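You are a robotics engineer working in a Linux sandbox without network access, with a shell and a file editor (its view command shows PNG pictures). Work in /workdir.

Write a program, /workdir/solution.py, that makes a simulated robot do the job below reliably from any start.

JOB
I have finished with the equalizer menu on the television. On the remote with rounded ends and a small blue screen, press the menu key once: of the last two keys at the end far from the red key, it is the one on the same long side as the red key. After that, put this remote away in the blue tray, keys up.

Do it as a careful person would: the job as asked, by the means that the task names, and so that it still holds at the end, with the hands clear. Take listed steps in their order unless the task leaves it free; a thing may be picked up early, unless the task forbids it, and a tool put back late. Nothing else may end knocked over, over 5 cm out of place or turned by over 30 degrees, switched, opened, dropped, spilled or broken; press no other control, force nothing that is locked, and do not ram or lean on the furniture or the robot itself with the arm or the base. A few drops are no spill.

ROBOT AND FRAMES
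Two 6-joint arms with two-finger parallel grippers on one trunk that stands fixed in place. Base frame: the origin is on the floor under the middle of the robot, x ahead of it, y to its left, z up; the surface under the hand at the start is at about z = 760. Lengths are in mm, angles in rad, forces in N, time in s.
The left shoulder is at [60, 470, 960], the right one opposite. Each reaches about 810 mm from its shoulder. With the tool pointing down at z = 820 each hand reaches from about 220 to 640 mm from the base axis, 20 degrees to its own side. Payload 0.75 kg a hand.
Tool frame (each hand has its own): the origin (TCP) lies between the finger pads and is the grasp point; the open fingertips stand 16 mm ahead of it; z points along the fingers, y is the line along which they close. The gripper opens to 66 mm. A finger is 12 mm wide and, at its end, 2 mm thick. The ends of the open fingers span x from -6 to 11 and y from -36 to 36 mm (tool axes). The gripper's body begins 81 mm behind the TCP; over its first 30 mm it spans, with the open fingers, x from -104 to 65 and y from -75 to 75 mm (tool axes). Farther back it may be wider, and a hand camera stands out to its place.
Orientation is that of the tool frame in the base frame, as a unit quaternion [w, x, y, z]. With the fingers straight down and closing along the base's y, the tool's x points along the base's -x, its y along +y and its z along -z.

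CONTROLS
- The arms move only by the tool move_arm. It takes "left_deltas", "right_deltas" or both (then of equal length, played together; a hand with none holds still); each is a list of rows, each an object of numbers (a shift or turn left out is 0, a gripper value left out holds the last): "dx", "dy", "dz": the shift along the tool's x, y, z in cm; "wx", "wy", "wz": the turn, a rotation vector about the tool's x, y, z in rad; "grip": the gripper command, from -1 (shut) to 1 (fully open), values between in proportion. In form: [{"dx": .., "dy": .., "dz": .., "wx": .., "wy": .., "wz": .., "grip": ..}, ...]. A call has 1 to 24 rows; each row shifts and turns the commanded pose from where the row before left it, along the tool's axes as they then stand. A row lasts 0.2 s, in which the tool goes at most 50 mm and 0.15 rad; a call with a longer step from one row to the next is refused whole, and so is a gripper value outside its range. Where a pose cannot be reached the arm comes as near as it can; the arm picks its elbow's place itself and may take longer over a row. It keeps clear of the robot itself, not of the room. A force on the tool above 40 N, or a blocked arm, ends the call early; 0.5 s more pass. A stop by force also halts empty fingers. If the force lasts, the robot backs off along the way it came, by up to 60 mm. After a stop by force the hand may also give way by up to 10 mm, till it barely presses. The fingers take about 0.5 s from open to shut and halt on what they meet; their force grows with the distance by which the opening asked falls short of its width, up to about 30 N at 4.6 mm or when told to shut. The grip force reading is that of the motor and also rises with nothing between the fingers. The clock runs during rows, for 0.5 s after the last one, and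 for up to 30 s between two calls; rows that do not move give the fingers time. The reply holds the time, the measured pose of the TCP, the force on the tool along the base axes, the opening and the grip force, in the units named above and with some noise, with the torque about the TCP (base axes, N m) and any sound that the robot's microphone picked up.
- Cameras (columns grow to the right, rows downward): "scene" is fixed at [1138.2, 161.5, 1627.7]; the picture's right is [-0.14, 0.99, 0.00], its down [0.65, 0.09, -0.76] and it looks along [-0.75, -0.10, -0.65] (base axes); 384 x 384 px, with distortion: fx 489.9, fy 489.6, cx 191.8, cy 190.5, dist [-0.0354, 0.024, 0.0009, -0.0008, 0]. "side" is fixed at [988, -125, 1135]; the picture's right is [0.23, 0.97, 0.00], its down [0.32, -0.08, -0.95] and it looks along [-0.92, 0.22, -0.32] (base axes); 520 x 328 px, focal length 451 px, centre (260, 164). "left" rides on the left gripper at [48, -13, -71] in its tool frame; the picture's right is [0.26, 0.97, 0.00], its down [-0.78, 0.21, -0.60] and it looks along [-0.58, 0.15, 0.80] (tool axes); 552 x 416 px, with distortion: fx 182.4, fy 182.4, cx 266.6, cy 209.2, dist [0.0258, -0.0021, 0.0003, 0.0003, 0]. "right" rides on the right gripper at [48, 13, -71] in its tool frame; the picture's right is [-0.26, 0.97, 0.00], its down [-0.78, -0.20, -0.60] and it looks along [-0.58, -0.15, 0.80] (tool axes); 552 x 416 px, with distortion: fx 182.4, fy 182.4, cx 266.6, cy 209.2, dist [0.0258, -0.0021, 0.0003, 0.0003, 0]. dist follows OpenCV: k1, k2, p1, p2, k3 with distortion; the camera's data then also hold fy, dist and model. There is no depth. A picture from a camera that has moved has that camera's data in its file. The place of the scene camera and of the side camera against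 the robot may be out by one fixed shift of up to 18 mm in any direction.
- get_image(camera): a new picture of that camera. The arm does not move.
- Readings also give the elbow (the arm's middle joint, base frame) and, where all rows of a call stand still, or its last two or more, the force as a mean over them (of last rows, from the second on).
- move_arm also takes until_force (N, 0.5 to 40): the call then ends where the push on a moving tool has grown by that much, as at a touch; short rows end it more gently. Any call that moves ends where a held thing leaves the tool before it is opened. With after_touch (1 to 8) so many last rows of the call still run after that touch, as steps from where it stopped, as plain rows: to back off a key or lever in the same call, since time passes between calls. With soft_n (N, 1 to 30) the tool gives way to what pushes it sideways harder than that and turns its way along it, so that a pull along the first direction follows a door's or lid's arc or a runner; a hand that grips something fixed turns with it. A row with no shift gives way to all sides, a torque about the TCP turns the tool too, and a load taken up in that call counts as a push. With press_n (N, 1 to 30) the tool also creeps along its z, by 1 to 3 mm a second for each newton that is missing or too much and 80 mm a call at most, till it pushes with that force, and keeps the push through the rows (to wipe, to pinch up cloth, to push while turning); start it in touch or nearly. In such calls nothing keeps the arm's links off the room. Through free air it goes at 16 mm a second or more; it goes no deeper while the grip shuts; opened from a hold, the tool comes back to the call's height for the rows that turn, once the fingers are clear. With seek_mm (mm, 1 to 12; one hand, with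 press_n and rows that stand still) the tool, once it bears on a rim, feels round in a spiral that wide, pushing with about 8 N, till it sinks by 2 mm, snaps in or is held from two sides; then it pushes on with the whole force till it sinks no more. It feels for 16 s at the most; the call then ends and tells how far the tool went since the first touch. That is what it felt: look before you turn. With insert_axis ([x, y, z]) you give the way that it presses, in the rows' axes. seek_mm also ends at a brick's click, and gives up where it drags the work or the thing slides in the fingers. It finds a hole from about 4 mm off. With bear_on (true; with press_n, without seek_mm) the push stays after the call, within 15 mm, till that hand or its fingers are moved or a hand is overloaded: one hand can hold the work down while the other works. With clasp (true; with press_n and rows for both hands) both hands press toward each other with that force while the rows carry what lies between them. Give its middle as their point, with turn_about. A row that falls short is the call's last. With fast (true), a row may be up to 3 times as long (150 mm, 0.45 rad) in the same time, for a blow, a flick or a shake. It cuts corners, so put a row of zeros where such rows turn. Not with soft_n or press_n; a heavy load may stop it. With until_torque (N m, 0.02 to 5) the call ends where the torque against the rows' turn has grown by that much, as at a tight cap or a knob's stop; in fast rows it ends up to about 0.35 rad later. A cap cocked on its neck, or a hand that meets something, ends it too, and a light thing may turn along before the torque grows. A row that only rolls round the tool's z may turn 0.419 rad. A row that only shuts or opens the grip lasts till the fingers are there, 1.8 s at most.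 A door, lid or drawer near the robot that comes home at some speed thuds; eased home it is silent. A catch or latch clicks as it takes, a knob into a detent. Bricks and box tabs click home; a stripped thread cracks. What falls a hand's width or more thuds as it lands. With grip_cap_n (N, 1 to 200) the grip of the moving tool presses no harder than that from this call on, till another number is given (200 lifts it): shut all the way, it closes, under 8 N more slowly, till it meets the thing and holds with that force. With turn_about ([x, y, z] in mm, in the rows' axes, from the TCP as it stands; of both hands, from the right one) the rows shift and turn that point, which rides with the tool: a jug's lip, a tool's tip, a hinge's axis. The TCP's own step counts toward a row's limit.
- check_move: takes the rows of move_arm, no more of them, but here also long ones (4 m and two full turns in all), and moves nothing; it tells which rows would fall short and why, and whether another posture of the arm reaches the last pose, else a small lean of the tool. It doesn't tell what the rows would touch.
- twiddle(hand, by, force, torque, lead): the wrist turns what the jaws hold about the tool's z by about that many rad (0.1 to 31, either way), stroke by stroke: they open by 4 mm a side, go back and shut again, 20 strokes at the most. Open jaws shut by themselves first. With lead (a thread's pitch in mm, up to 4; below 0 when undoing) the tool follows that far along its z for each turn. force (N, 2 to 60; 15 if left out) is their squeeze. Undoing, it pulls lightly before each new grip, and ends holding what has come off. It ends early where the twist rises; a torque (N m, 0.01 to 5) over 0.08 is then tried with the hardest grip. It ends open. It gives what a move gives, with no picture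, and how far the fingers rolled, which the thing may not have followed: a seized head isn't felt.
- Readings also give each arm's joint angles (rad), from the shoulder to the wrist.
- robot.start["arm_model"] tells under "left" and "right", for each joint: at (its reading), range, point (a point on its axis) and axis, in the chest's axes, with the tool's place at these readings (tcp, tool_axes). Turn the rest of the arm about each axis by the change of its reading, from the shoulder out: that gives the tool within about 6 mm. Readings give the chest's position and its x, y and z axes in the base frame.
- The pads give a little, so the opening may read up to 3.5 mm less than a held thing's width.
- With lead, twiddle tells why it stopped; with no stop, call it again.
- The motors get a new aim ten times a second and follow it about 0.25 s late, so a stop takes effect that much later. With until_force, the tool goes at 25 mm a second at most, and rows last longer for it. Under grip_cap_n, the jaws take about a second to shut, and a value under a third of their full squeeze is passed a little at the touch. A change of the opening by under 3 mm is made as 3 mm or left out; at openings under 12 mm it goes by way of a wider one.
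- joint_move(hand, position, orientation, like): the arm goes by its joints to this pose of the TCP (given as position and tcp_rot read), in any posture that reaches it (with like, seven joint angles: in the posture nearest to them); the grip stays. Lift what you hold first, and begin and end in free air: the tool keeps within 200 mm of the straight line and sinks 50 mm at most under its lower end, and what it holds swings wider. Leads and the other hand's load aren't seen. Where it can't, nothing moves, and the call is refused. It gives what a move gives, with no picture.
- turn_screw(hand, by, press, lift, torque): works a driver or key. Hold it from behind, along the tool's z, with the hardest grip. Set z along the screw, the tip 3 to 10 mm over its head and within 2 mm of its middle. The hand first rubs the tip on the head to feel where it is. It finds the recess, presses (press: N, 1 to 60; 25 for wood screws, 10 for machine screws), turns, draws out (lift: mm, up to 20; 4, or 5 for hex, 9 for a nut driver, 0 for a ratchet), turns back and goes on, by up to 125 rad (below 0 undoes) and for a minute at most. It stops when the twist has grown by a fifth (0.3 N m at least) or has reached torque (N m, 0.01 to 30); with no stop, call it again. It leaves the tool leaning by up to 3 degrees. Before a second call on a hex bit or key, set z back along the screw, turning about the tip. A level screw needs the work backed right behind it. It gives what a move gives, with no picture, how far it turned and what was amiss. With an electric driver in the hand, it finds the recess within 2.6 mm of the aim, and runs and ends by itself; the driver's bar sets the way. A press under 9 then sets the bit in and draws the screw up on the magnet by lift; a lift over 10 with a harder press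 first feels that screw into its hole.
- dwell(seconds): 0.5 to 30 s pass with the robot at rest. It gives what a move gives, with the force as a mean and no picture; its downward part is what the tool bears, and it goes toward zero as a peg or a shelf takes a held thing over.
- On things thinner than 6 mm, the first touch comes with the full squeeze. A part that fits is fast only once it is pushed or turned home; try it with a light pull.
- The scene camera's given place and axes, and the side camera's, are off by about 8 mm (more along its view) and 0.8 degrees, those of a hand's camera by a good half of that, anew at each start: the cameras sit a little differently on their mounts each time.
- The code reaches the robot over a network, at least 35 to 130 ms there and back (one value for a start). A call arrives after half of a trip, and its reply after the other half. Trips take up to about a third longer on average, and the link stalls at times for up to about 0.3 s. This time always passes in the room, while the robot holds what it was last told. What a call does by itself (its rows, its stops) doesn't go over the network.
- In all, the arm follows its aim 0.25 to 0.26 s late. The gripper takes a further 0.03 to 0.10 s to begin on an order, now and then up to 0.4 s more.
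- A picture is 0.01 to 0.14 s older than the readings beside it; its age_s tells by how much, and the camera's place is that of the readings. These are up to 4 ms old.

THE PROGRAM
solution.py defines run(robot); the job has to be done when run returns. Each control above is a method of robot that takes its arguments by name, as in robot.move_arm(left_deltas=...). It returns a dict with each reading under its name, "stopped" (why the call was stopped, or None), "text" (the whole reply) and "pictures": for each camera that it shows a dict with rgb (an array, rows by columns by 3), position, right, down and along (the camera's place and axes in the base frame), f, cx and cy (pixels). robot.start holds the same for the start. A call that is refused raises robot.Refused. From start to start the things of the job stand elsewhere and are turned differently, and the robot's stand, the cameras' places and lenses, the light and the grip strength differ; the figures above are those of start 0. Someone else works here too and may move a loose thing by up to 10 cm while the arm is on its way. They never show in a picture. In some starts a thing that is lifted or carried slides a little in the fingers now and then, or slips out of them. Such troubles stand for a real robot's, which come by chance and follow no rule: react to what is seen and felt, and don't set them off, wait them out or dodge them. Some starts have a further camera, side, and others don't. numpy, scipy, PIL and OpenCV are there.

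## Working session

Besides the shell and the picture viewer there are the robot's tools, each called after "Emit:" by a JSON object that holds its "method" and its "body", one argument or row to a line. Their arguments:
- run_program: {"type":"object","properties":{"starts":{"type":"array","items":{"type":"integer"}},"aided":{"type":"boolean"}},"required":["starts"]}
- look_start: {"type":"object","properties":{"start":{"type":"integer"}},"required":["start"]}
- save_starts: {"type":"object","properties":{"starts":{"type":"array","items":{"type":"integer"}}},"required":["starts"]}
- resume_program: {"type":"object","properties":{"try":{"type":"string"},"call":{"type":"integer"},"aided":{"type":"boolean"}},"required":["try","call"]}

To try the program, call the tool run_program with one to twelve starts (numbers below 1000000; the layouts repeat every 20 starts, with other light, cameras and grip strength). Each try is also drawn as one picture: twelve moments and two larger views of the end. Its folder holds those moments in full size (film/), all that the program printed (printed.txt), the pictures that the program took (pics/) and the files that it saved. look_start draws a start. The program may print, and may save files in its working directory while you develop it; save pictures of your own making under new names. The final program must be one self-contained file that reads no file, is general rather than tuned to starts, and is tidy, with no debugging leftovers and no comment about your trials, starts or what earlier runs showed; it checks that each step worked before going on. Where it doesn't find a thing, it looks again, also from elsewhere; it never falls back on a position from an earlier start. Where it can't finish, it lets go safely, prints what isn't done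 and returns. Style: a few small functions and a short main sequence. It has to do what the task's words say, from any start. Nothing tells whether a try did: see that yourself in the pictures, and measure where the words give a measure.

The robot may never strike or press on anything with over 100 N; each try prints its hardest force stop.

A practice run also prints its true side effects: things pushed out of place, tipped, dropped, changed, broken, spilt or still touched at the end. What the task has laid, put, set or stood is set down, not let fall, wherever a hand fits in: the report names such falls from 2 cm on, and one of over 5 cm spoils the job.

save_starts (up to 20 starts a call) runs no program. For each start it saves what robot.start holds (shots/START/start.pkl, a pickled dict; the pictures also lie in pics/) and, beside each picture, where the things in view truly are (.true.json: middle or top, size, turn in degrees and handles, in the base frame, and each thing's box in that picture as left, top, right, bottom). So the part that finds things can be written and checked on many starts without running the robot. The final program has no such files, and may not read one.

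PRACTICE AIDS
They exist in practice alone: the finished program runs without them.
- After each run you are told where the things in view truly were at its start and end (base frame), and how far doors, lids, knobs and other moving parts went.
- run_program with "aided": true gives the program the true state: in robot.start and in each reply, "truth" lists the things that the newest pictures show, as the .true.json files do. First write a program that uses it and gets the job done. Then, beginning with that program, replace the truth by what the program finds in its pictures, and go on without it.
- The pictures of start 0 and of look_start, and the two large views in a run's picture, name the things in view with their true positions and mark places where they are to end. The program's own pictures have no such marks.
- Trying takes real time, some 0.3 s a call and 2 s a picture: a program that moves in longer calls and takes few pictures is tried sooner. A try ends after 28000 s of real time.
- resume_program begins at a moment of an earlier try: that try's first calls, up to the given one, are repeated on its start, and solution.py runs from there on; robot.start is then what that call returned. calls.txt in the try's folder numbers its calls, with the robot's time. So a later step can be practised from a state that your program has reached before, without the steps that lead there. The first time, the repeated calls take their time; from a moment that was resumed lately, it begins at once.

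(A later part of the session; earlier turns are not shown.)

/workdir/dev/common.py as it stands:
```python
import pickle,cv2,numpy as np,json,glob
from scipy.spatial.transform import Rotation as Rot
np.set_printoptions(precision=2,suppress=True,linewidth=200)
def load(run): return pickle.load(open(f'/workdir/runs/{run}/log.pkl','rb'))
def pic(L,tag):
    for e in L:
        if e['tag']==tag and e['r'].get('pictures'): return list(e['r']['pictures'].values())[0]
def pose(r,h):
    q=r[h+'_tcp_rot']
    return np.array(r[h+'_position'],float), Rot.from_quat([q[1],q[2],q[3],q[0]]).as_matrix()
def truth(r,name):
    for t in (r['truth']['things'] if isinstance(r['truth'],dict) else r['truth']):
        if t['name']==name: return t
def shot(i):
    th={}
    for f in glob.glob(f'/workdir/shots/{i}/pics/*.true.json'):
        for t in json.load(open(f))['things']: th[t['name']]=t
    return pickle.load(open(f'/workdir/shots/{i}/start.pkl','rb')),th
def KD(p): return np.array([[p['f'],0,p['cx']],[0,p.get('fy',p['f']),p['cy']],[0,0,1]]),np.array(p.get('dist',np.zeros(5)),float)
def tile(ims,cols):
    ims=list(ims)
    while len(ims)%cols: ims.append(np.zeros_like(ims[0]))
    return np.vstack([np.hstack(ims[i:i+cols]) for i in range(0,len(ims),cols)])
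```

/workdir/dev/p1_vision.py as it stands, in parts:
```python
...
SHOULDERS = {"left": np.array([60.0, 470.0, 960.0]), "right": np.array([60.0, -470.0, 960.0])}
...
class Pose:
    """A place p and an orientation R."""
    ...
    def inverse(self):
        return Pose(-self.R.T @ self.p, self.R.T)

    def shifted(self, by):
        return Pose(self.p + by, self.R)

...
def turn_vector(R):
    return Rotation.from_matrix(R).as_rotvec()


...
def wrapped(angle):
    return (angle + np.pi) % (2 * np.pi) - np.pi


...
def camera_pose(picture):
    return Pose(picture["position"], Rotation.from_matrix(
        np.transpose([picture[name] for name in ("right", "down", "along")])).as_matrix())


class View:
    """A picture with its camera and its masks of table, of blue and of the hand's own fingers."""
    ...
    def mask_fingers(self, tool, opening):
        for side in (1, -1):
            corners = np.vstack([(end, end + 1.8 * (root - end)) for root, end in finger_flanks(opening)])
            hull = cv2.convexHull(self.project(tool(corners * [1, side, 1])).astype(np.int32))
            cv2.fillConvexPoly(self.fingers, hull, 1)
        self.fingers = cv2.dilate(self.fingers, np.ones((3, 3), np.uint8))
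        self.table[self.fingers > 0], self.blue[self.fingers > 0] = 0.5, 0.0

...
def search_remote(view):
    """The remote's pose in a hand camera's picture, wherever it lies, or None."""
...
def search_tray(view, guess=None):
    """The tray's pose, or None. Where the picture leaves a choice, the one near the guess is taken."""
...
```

View /workdir/dev/z.png

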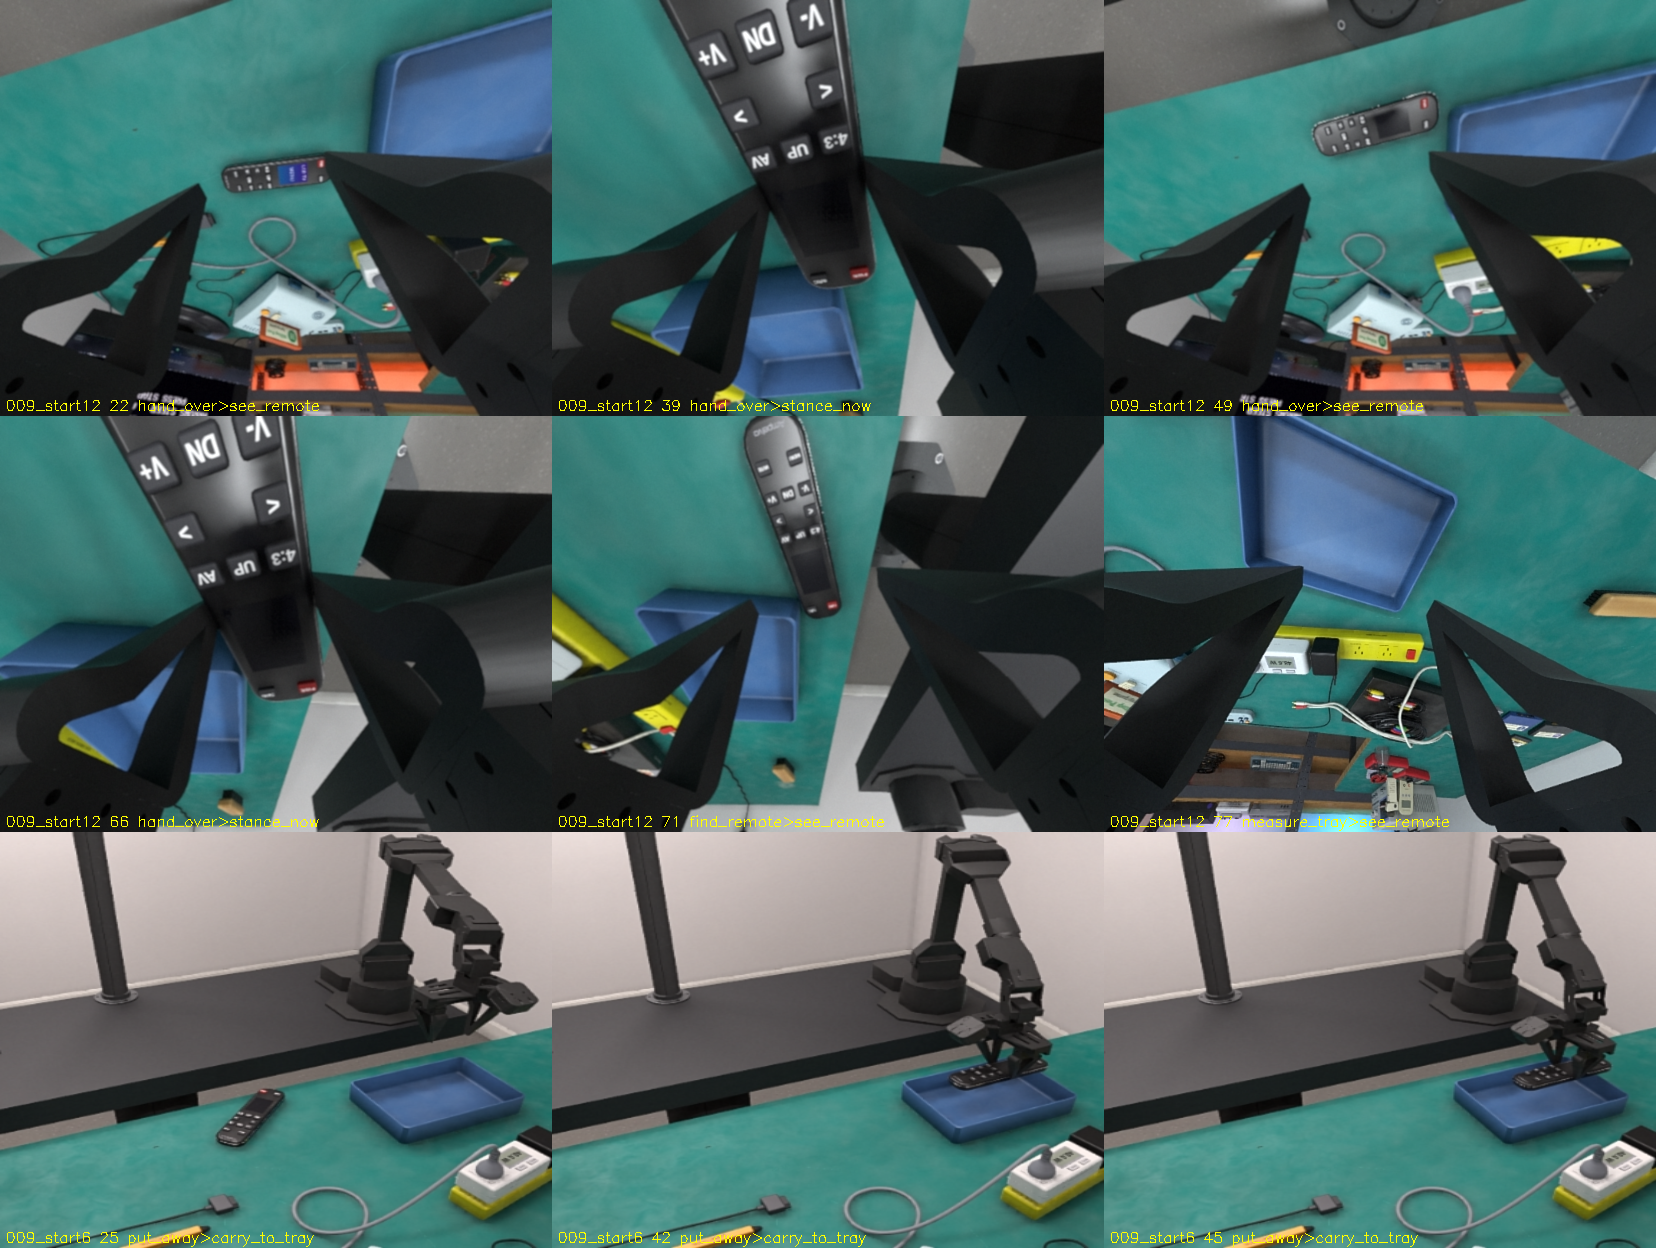

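```bash
cd /workdir/dev; cat > replay.py <<'E'
from common import *
exec(open('/workdir/dev/p1_vision.py').read()+open('/workdir/dev/p2_motion.py').read()+open('/workdir/dev/p3_job.py').read())
def mounts(L):
    s=L[0]['r'];return {h:Pose(*pose(s,h)).inverse()@camera_pose(s['pictures'][h]) for h in SHOULDERS}
def after(L,i,h):
    for e in L[i+1:]:
        if e.get('hand')==h: return e
    return L[i]
def view_at(L,i,post=True):
    """View of log entry i with the skew and offset that the arm had after it."""
    e=L[i];h,p=list(e['r']['pictures'].items())[0]
    if h not in SHOULDERS: return View(p),None
    n=after(L,i,h);M=mounts(L)[h];read=camera_pose(p)@M.inverse();tool=Pose(read.p,(n if post else e)['skew']@read.R)
    v=View(p,tool@M.shifted(n['offset']));v.mask_fingers(tool,e['opening']);return v,tool
E
cat > t9.py <<'E'
from replay import *
import sys
np.set_printoptions(precision=1,suppress=True)
for run in sys.argv[1:]:
    L=load(run);st=int(run.split('start')[1]);s,th=shot(st%20);t=np.array(th['blue parts tray']['top']);r=th['universal remote']
    print(run);prev={}
    for i,e in enumerate(L):
        if e.get('call')!='get_image' or not e['stack']: continue
        v,tool=view_at(L,i)
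        if tool is None:
            T=search_tray(v);print('  ',i,'scene',T and (T.p-t)[:2]);continue
        if 'close_in' in e['stack'] and 'close_in' in L[i+1].get('stack',[]) or 'stance_now' in e['stack']: continue
        txt=''
        if 'measure_tray' in e['stack']:
            T=search_tray(v);txt=f'tray {(T.p-t)[:2]} {np.degrees(wrapped(2*T.yaw)/2):.1f}' if T else ''
        R=search_remote(v)
        if R: txt+=f' remote {R.p} {np.degrees(R.yaw):.1f}'
        print('  ',i,e['hand'][0],e['stack'][-3],tool.p,'skew',np.degrees(turn_vector(after(L,i,e['hand'])['skew'])),txt)
E
python3 t9.py 009_start6 009_start12 009_start17
```

```text
009_start6
   1 r find_remote [288.1  25.3 958.9] skew [-0.8 -0.8  0. ]  remote [290.4  79.3 783.7] 38.9
   4 l hover [324.2  19.2 907.8] skew [-0.4  0.2  0. ]  remote [302.   90.  782.3] 38.6
   15 l close_in [327.4  23.6 808.4] skew [-0.4  0.5  0. ]  remote [298.3  86.2 781.8] 38.0
   19 l find_remote [327.7  22.9 899.5] skew [-0.4  0.7  0. ]  remote [298.9  92.4 782.2] 38.9
   20 scene [ 46.8 -33.1]
   22 l measure_tray [300.6  89.6 986.2] skew [-0.5  0.7  0. ] tray [24.3 39.9] -0.6 remote [299.8  96.3 781.4] 39.0
   24 l measure_tray [425.8 347.  992.1] skew [-0.5  0.7  0. ] tray [-0.7 17.6] -2.2
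   25 scene [ 46.9 -33.3]
   27 l hover [298.4 100.5 889.7] skew [-0.6  0.9  0. ]  remote [295.4  91.4 780.7] 38.0
   35 l close_in [290.4  90.8 799.2] skew [-1.7  1.5 -0. ]  remote [292.3  86.7 781.4] 37.5
   42 scene [ 47.1 -10.9]
   45 scene [ 44.5 -35.1]
   48 scene None
   54 l find_remote [378.2 400.1 911.5] skew [-1.7  1.5 -0. ]  remote [376.9 400.1 785.3] 1.8
009_start12
   1 r find_remote [ 372.3 -190.5  986.5] skew [-0.6  0.5  0. ]  remote [ 467.1 -134.5  779.7] -6.0
   4 r hover [ 445.5 -201.5  908.6] skew [-0.6  0.5  0. ]  remote [ 472.1 -130.5  779.8] -6.5
   15 r close_in [ 449.6 -196.1  808.1] skew [-0.3  0.3  0. ] 
   19 r find_remote [ 443.9 -196.6  905.9] skew [-0.3 -0.1 -0. ]  remote [ 469.7 -133.   781.1] -7.2
   20 scene [-12.3 -16.4]
   22 r hand_over [ 378.2 -123.6  982.9] skew [-0.4 -0.1 -0. ]  remote [ 462.2 -135.9  781.6] -7.0
   24 r hover [ 460.8 -125.2  893.8] skew [-0.5 -0.1 -0. ]  remote [ 463.  -135.6  780.3] -7.2
   32 r close_in [ 463.8 -123.6  797. ] skew [-0.4 -0.1 -0. ]  remote [ 462.3 -135.2  780.9] -7.3
   46 r find_remote [340.9 -85.6 907.6] skew [-0.3 -0.8 -0. ]  remote [348.7 -96.5 781.3] 0.0
   47 scene [-12.5 -16.1]
   49 r hand_over [334.7 -91.4 987.4] skew [-0.4 -0.8 -0. ]  remote [349.7 -93.5 781.2] -0.0
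   51 r hover [350.5 -81.  903.1] skew [-0.5 -0.8 -0. ]  remote [348.6 -96.8 780.1] 0.2
   59 r close_in [347.  -83.2 798.6] skew [-0.4 -0.5 -0. ]  remote [346.4 -96.7 780.4] 0.0
   71 r find_remote [322.3 -45.5 902.3] skew [-0.4 -0.2  0. ]  remote [335.9 -45.1 781.3] 14.4
   72 scene [-11.5  -7.3]
   75 l measure_tray [ 337.7   94.1 1002.4] skew [ 0.4 -0.4  0. ] tray [-2.4  0.3] -4.0 remote [325.5 -46.6 784.5] 15.4
   77 l measure_tray [ 415.3  167.5 1000.1] skew [ 0.4 -0.4  0. ] tray [-4.  4.] -4.0
   78 scene [-11.2  -6.9]
   80 l hover [333.4 -22.2 892.4] skew [ 0.6 -0.5 -0. ]  remote [331.4 -42.  783. ] 15.6
   88 l close_in [330.7 -35.5 800.9] skew [ 0.5 -1.2  0. ]  remote [333.6 -42.3 784. ] 15.6
   95 scene [-10.8  -7.2]
   101 l find_remote [421.7 157.7 905.1] skew [ 0.5 -1.2  0. ]  remote [427.1 132.3 787.7] -3.8
009_start17
   1 r find_remote [287.5  31.9 957.6] skew [1.1 2.  0. ] 
   4 r hover [371.4 -21.3 896.1] skew [ 1.1  2.  -0. ]  remote [390.2  60.  779.7] 5.5
   15 r close_in [376.9  -8.1 806.5] skew [1.8 2.5 0. ] 
   19 r find_remote [365.1 -31.4 907.2] skew [ 1.3  3.5 -0. ]  remote [387.9  61.3 779.6] 5.6
   20 scene [-10.4  29.6]
   23 l measure_tray [ 388.3  134.4 1000.3] skew [ 0.3 -0.2  0. ] tray [  2.3 -26. ] 0.3 remote [380.1  52.1 784.2] 1.6
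   25 l measure_tray [370.5 509.1 996.2] skew [ 0.3 -0.2  0. ] tray [ 0.1 -7.1] -1.7
   26 scene [-10.6  29.5]
   28 l hover [388.3  67.5 886.9] skew [ 0.8 -0.2 -0. ]  remote [387.2  57.3 781.7] 1.9
   36 l close_in [387.6  62.4 798.6] skew [ 1.2 -0.5  0. ]  remote [388.4  58.5 782. ] 2.5
   43 l find_remote [386.2  67.3 906.9] skew [ 1.6 -1.1  0. ]  remote [384.8  72.6 782.1] 8.6
   44 scene [-10.7  29.8]
   46 l measure_tray [383.6 129.1 990.6] skew [ 1.7 -1.1  0. ] tray [7.4 2.9] -2.0 remote [380.3  70.8 782.2] 8.4
   48 l measure_tray [368.3 509.  993.9] skew [ 1.7 -1.1  0. ] tray [ 4.4 -0.3] -1.8
   49 scene [-10.5  29.6]
   51 l hover [383.9  78.9 896. ] skew [ 1.6 -1.   0. ]  remote [385.   71.6 781.9] 8.6
   59 l close_in [384.2  74.4 800.3] skew [ 1.1 -0.7  0. ]  remote [384.4  71.7 782.8] 9.1
   66 scene [-10.9  30. ]
   72 l find_remote [379.5 489.9 913.5] skew [ 1.1 -0.7  0. ]  remote [392.5 475.1 786.5] -2.3
```

```bash
cd /workdir; cat dev/build.sh; cat dev/p1_vision.py
```

```text
#!/bin/sh
cd /workdir/dev
if [ "$1" = final ]; then cat p1_vision.py p2_motion.py p3_job.py > ../solution.py; else cat p1_vision.py p2_motion.py p3_job.py devlog.py > ../solution.py; fi
python3 -m py_compile ../solution.py && rm -rf ../__pycache__ && wc -l ../solution.py
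"""Press the menu key of the remote once, then lay the remote in the blue tray.

Lengths are in mm. The hand cameras are first set right against the fingertips that they see.
The remote is then measured by its key labels and the tray by its outline, so that every
approach is steered by where the thing lies relative to the fingers.
"""
import contextlib
import itertools

import cv2
import numpy as np
from scipy.ndimage import distance_transform_edt, label, map_coordinates
from scipy.optimize import least_squares
from scipy.spatial import ConvexHull
from scipy.spatial.transform import Rotation

TABLE_Z = 760.0
UP = np.array([0.0, 0.0, 1.0])

# The remote's frame: origin in the middle at the height of the key tops, y toward the red key.
REMOTE_HALF, REMOTE_CORNER, REMOTE_HEIGHT = np.array([25.0, 92.0]), 20.0, 20.0
KEYS = np.array([(x, y, 0.0) for y, row in [(-64, (-13, 13)), (-44, (-15, 0, 15)), (-28, (-15, 15)),
                                            (-12, (-15, 0, 15)), (72, (-13, 13))] for x in row])
MENU_KEY, RED_KEY = KEYS[0], KEYS[-2]
SCREEN_MIDDLE, SCREEN_HALF = np.array([0.0, 27.5, -2.0]), np.array([14.0, 20.0])

# The tray's frame: origin in the middle of its underside, y along its length.
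TRAY_HALF, TRAY_CORNER, TRAY_HEIGHT, TRAY_FLOOR = np.array([85.0, 120.0]), 14.0, 50.0, 4.0

# The middle of the fingertips in the tool frame, and half of their width.
TIP, TIP_HALF = np.array([4.5, 0.0, 16.0]), 5.2
WRIST = np.array([0.0, 0.0, -200.0])
ROW_KEYS = ("dx", "dy", "dz", "wx", "wy", "wz")

SHOULDERS = {"left": np.array([60.0, 470.0, 960.0]), "right": np.array([60.0, -470.0, 960.0])}
REACH, MOST_ROLL = 558.0, 2.6       # shoulder to wrist, and the wrist's roll either way
SLACK = 28.0                        # how far the aim goes before the tool turns from up to down
OPEN = 64.0
HOVER, CLEAR_Z = 110.0, 920.0
OVER_TABLE, OVER_RIM, TIP_CLEARANCE = 20.0, TRAY_HEIGHT + 18, 3.0
PRESS_DEPTH, TOUCH_FORCE = 6.0, 6.5

# Grips as (lean in degrees, offset from the middle): those that fit into the tray, and those that reach farther.
GRIP_Y = 8.0
TRAY_GRIPS = [(0, 0), (7, 0), (14, 0), (20, 0), (20, 8)]
FAR_GRIPS = [(26, 8), (32, 8), (38, 8), (38, 30)]
SURVEY = [(x, y, TABLE_Z) for y in (-100, 100, -330, 330) for x in (310, 430)]


# ---------------------------------------------------------------- geometry

class Pose:
    """A place p and an orientation R."""

    def __init__(self, p, R):
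        self.p, self.R = np.array(p, float), np.array(R, float)

    def __call__(self, points):
        return np.asarray(points, float) @ self.R.T + self.p

    def __matmul__(self, other):
        return Pose(self(other.p), self.R @ other.R)

    def inverse(self):
        return Pose(-self.R.T @ self.p, self.R.T)

    def shifted(self, by):
        return Pose(self.p + by, self.R)

    def nudged(self, by):
        """Shifted by by[:3] and turned by by[3:], both in its own axes."""
        return self @ Pose(by[:3], turn(by[3:]))

    @property
    def yaw(self):
        return np.arctan2(-self.R[0, 1], self.R[1, 1])

    @property
    def tilt(self):
        return np.arccos(np.clip(self.R[2, 2], -1, 1))


def turn(vector):
    return Rotation.from_rotvec(vector).as_matrix()


def turn_vector(R):
    return Rotation.from_matrix(R).as_rotvec()


def bearing(vector):
    return np.arctan2(vector[1], vector[0])


def wrapped(angle):
    return (angle + np.pi) % (2 * np.pi) - np.pi


def level(x, y, z, yaw):
    return Pose([x, y, z], turn(yaw * UP))


def grid(xs, ys, z=0.0):
    x, y = np.meshgrid(xs, ys, indexing="ij")
    return np.stack([x, y, np.full(x.shape, float(z))], -1)


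def span(half, step):
    return np.arange(-half, half + step / 2, step)


def outline(half, corner):
    """Points around a rounded rectangle in the xy plane."""
    angles = np.radians(np.add.outer([0, 90, 180, 270], np.linspace(0, 90, 4))).ravel()
    middles = np.repeat([(1, 1), (-1, 1), (-1, -1), (1, -1)], 4, axis=0) * (half - corner)
    return np.c_[middles + corner * np.c_[np.cos(angles), np.sin(angles)], np.zeros(len(angles))]


def outline_distance(points, half, corner):
    """Distance from a rounded rectangle in the xy plane, below zero inside."""
    beyond = np.abs(points[..., :2]) - (half - corner)
    return np.linalg.norm(np.maximum(beyond, 0), axis=-1) + np.minimum(beyond.max(-1), 0) - corner


# ---------------------------------------------------------------- pictures

def camera_pose(picture):
    return Pose(picture["position"], Rotation.from_matrix(
        np.transpose([picture[name] for name in ("right", "down", "along")])).as_matrix())


class View:
    """A picture with its camera and its masks of table, of blue and of the hand's own fingers."""

    def __init__(self, picture, camera=None):
        self.rgb = np.asarray(picture["rgb"])
        self.camera = camera or camera_pose(picture)
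        self.focal = np.array([picture["f"], picture.get("fy", picture["f"])], float)
        self.centre = np.array([picture["cx"], picture["cy"]], float)
        self.dist = np.array(picture.get("dist", np.zeros(5)), float)
        smooth = cv2.GaussianBlur(self.rgb.astype(np.float32) / 255, (0, 0), 0.8)
        hue, saturation, value = cv2.split(cv2.cvtColor(smooth, cv2.COLOR_RGB2HSV))
        coloured = (saturation > 0.22) & (saturation * value > 0.085)
        self.table = (coloured & (hue > 145) & (hue < 197)).astype(np.float32)
        self.blue = (coloured & (hue >= 197) & (hue < 270)).astype(np.float32)
        self.fingers = np.zeros(hue.shape, np.uint8)

    def mask_fingers(self, tool, opening):
        for side in (1, -1):
            corners = np.vstack([(end, end + 1.8 * (root - end)) for root, end in finger_flanks(opening)])
            hull = cv2.convexHull(self.project(tool(corners * [1, side, 1])).astype(np.int32))
            cv2.fillConvexPoly(self.fingers, hull, 1)
        self.fingers = cv2.dilate(self.fingers, np.ones((3, 3), np.uint8))
        self.table[self.fingers > 0], self.blue[self.fingers > 0] = 0.5, 0.0

    def project(self, points):
        local = self.camera.inverse()(points)
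        flat = local[..., :2] / np.maximum(local[..., 2:], 1.0)
        r2 = np.minimum((flat ** 2).sum(-1, keepdims=True), 6.0)
        k1, k2, p1, p2, k3 = self.dist
        tangent = np.array([p2, p1])
        bent = flat * (1 + r2 * (k1 + r2 * (k2 + r2 * k3)) + 2 * (flat @ tangent)[..., None]) + r2 * tangent
        return np.where(local[..., 2:] > 1.0, bent * self.focal + self.centre, -1e4)

    def rays(self, pixels):
        flat = (pixels - self.centre) / self.focal
        if len(flat):
            flat = cv2.undistortPoints(flat[:, None], np.eye(3), self.dist)[:, 0]
        return np.c_[flat, np.ones(len(flat))] @ self.camera.R.T

    def sample(self, image, points, outside=0.0):
        """The image's values where these points of the room show."""
        pixels = np.moveaxis(self.project(points), -1, 0)[::-1]
        return map_coordinates(image, pixels, order=1, cval=outside, output=np.float32)

    def shows(self, points):
        return self.sample(self.fingers, points, outside=1) == 0


def finger_flanks(opening):
    """The two long edges that outline one finger, each from 30 mm up the finger to its tip."""
    near, far = TIP + [TIP_HALF, opening / 2 + 0.3, 0], TIP + [-TIP_HALF, opening / 2, 0]
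    return (near + [6.2, 12.7, -30], near), (far + [-9.4, 2.3, -30], far)


def finger_edges(opening):
    """Points on the edges that outline both fingertips, and the way each edge runs."""
    (near_root, near), (far_root, far) = finger_flanks(opening)
    edges = [(near, near_root), (far, near), (far_root, far)]
    steps = np.linspace(0.12, 0.88, 8)[:, None]
    points = np.vstack([a + steps * (b - a) for a, b in edges])
    runs = np.vstack([np.tile(b - a, (len(steps), 1)) for a, b in edges])
    return np.vstack([points, points * [1, -1, 1]]), np.vstack([runs, runs * [-1, 1, -1]])


def camera_offset(view, tool, opening):
    """How far the hand camera sits from its given place (tool axes), and how well that is seen."""
    points, runs = finger_edges(opening)
    ahead = view.project(tool(points + 0.01 * runs)) - view.project(tool(points))
    outward = ahead[:, ::-1] * [1, -1] / np.linalg.norm(ahead, axis=1, keepdims=True)
    bright = np.log(cv2.GaussianBlur(view.rgb[..., 1].astype(np.float32), (0, 0), 0.8) + 30)
    best = np.zeros(3)
    for half, step, reach in [(16, 1.0, 2.0), (2, 0.4, 1.0), (0.6, 0.15, 1.0)]:
        offsets = best + np.array(list(itertools.product(span(half, step), repeat=3)))
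        pixels = view.project(tool(points - offsets[:, None]))
        outer, inner = (map_coordinates(bright, (pixels + side * outward).transpose(2, 0, 1)[::-1], order=1)
                        for side in (reach, -reach))
        contrast = np.clip(outer - inner, -0.2, 0.8)
        index = contrast.mean(1).argmax()
        best = offsets[index]
    return best, np.mean(contrast[index] > 0.15)


def match_outline(view, mask, half, corner, z, margin):
    """Level poses at height z where the mask is filled within this outline and not around it."""
    step = 4.0
    points = grid(np.arange(60, 800, step), np.arange(-800, 800, step), z)
    filled = view.sample(mask, points, outside=0.5)
    reach = step * np.ceil((np.linalg.norm(half) + 20) / step)
    patch = grid(span(reach, step), span(reach, step))
    yaws, scores = np.radians(np.arange(-90, 90, 5)), []
    for yaw in yaws:
        distance = outline_distance(patch @ turn(yaw * UP), half, corner)
        inside, around = distance < -3, (distance > margin) & (distance < margin + 14)
        scores.append(cv2.filter2D(filled, -1, inside / inside.sum() - around / around.sum()))
    score, which = np.max(scores, 0), np.argmax(scores, 0)
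    found = []
    while len(found) < 4 and score.max() > 0.35:
        at = np.unravel_index(score.argmax(), score.shape)
        found.append(level(*points[at], yaws[which[at]]))
        score[np.linalg.norm(points - points[at], axis=-1) < 45] = 0
    return found


def remote_candidates(view):
    """Level poses of the things on the table that have the remote's outline, best first."""
    found = match_outline(view, 1 - view.table - view.blue, REMOTE_HALF, REMOTE_CORNER, TABLE_Z + REMOTE_HEIGHT - 6, 6)
    return [pose.shifted(6 * UP) for pose in found]


def label_map(view, pose, step):
    """The remote's face seen from above, with only the small white marks left."""
    points = grid(span(48, step), span(120, step))
    white = view.sample(view.rgb[..., 1].astype(np.float32), pose(points))
    size = int(6 / step) | 1
    white = cv2.GaussianBlur(white, (0, 0), 0.5 / step)
    marks = cv2.morphologyEx(white, cv2.MORPH_TOPHAT, np.ones((size, size), np.uint8))
    return points, marks


def match_key_pattern(view, guess, reach):
    """The pose near the guess at which the pattern of keys lies best on the white marks."""
    points, marks = label_map(view, guess, 1.0)
    spots = cv2.GaussianBlur(marks, (0, 0), 1.6) - cv2.GaussianBlur(marks, (0, 0), 5.0)
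    spots = np.tanh(spots / 20)
    shifts = grid(span(reach, 1.0), span(reach, 1.0)).reshape(-1, 1, 3)
    best = (-np.inf, guess)
    for yaw, scale in itertools.product(np.radians(span(reach / 2, 1.5)), 1 + span(0.15, 0.03)):
        keys = scale * KEYS @ turn(yaw * UP).T + shifts
        at = np.clip(np.rint(keys[..., :2] - points[0, 0, :2]).astype(int), 0, np.array(spots.shape) - 1)
        scores = spots[at[..., 0], at[..., 1]].sum(1)
        if scores.max() > best[0]:
            pose = guess.nudged(np.r_[shifts[scores.argmax(), 0], yaw * UP])
            best = (scores.max(), Pose(view.camera.p + (pose.p - view.camera.p) / scale, pose.R))
    return best[1]


def label_middles(view, pose):
    """The keys whose labels show near where the pose puts them, and the labels' pixels."""
    points, marks = label_map(view, pose, 0.5)
    keys, pixels = [], []
    for key in KEYS:
        if not view.shows(pose(key + grid([-5, 5], [-3, 3]))).all():
            continue
        near = np.abs(points - key).max(-1) < 10
        spots, mark, middle = points[near], marks[near], key
        for _ in range(4):
            window = np.all(np.abs(spots - middle) < [5.2, 3.2, 1], -1)
            peak = mark[window].max(initial=1.0)
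            weight = np.maximum(mark - 0.35 * peak, 0) * window + 1e-9
            middle = weight @ spots / weight.sum()
        if peak > 25:
            keys.append(key)
            pixels.append(view.project(pose(middle)))
    return np.array(keys), np.array(pixels)


def fit_remote(view, guess, reach=9, firmness=40):
    """The remote's pose from its key labels and how many of them agree, or (None, 0)."""
    pose = match_key_pattern(view, guess, reach)
    for _ in range(3):
        keys, pixels = label_middles(view, pose)
        if len(keys) < 5:
            return None, 0

        def misfit(change):
            moved = pose.nudged(change)
            lean = (guess.R.T @ moved.R[:, 2])[:2]
            return np.r_[(view.project(moved(keys)) - pixels).ravel(), lean * firmness]

        result = least_squares(misfit, np.zeros(6), loss="soft_l1", f_scale=0.4, x_scale=[1, 1, 1, .01, .01, .01])
        pose = pose.nudged(result.x)
    pixel = np.linalg.norm(pose(keys) - view.camera.p, axis=1) / view.focal[0]
    agree = int(np.sum(np.linalg.norm(result.fun[:-2].reshape(-1, 2), axis=1) * pixel < 1.1))
    face = pose(grid(span(14, 7), span(80, 4), -2))
    on_table = np.mean(view.sample(view.table * (view.rgb[..., 1] > 70), face) > 0.5)
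    in_view = view.shows(pose(KEYS)).sum()
    sound = agree >= max(5, 0.6 * in_view) and on_table < 0.04 and pose.R[:, 2] @ guess.R[:, 2] > np.cos(0.3)
    return (pose, agree) if sound else (None, 0)


def search_remote(view):
    """The remote's pose in a hand camera's picture, wherever it lies, or None."""
    half_turn = np.r_[0, 0, 0, np.pi * UP]
    for guess in remote_candidates(view):
        pose, agree = max((fit_remote(view, each, 18, 8) for each in (guess, guess.nudged(half_turn))),
                          key=lambda fit: fit[1])
        if agree >= 9:
            return pose
    return None


def screen_is_lit(view, remote):
    points = remote(SCREEN_MIDDLE + grid(span(SCREEN_HALF[0], 2), span(SCREEN_HALF[1], 2)))
    return np.mean(view.sample(view.blue, points)) > 0.25


def blue_border(view):
    """The rays to the pixels where blue borders on the table, as sideways run per unit of fall."""
    border = (view.blue > 0) & (cv2.dilate(view.table, np.ones((3, 3), np.uint8)) == 1)
    rays = view.rays(np.argwhere(border)[::2, ::-1])
    rays = rays[rays[:, 2] < -0.3]
    return rays[:, :2] / -rays[:, 2:]


def tray_gaps(view, border, tray):
    """How far outside the tray's outline each ray of the border passes, at the height of the rim."""
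    ring = outline(TRAY_HALF, TRAY_CORNER)
    relative = tray(np.vstack([ring + 2 * UP, ring + (TRAY_HEIGHT - 1) * UP])) - view.camera.p
    sides = ConvexHull(relative[:, :2] / -relative[:, 2:]).equations
    return (border @ sides[:, :2].T + sides[:, 2]).max(1) * -relative[-1, 2]


def fit_tray(view, border, guess):
    """The tray's pose near the guess and how many rays of the border agree, or (None, 0)."""
    near = border[np.abs(tray_gaps(view, border, guess)) < 50]
    if len(near) < 30:
        return None, 0
    place = np.r_[guess.p[:2], guess.yaw]
    for scale in (12.0, 3.0):
        place = least_squares(lambda at: tray_gaps(view, near, level(*at[:2], TABLE_Z, at[2])), place,
                              loss="cauchy", f_scale=scale, x_scale=[1, 1, 0.01], max_nfev=25).x
    tray = level(*place[:2], TABLE_Z, place[2])
    agreeing = border[np.abs(tray_gaps(view, border, tray)) < 6]
    fall = view.camera.p[2] - TABLE_Z - TRAY_HEIGHT
    on_rim = tray.inverse()(view.camera.p + fall * np.c_[agreeing, -np.ones(len(agreeing))])
    sides_seen = np.sum(np.abs(on_rim[:, :2]) < TRAY_HALF - 25, axis=0)
    inside = tray(grid(span(TRAY_HALF[0] - 10, 10), span(TRAY_HALF[1] - 10, 10), TRAY_HEIGHT))
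    sound = sides_seen.min() >= 8 and np.mean(view.sample(view.table, inside) > 0.9) < 0.04
    return (tray, len(agreeing)) if sound else (None, 0)


def search_tray(view, guess=None):
    """The tray's pose, or None. Where the picture leaves a choice, the one near the guess is taken."""
    border = blue_border(view)
    best, most = fit_tray(view, border, guess) if guess else (None, 0)
    most *= 1.25
    mask = np.where(view.blue + view.table > 0.7, view.blue, 0.5)
    for spot in match_outline(view, mask, TRAY_HALF, TRAY_CORNER, TABLE_Z + 0.7 * TRAY_HEIGHT, 10)[:2]:
        for yaw in spot.yaw + np.radians([0, 45, 90, 135]):
            tray, agree = fit_tray(view, border, level(*spot.p[:2], TABLE_Z, yaw))
            if agree > most:
                best, most = tray, agree
    return best
```

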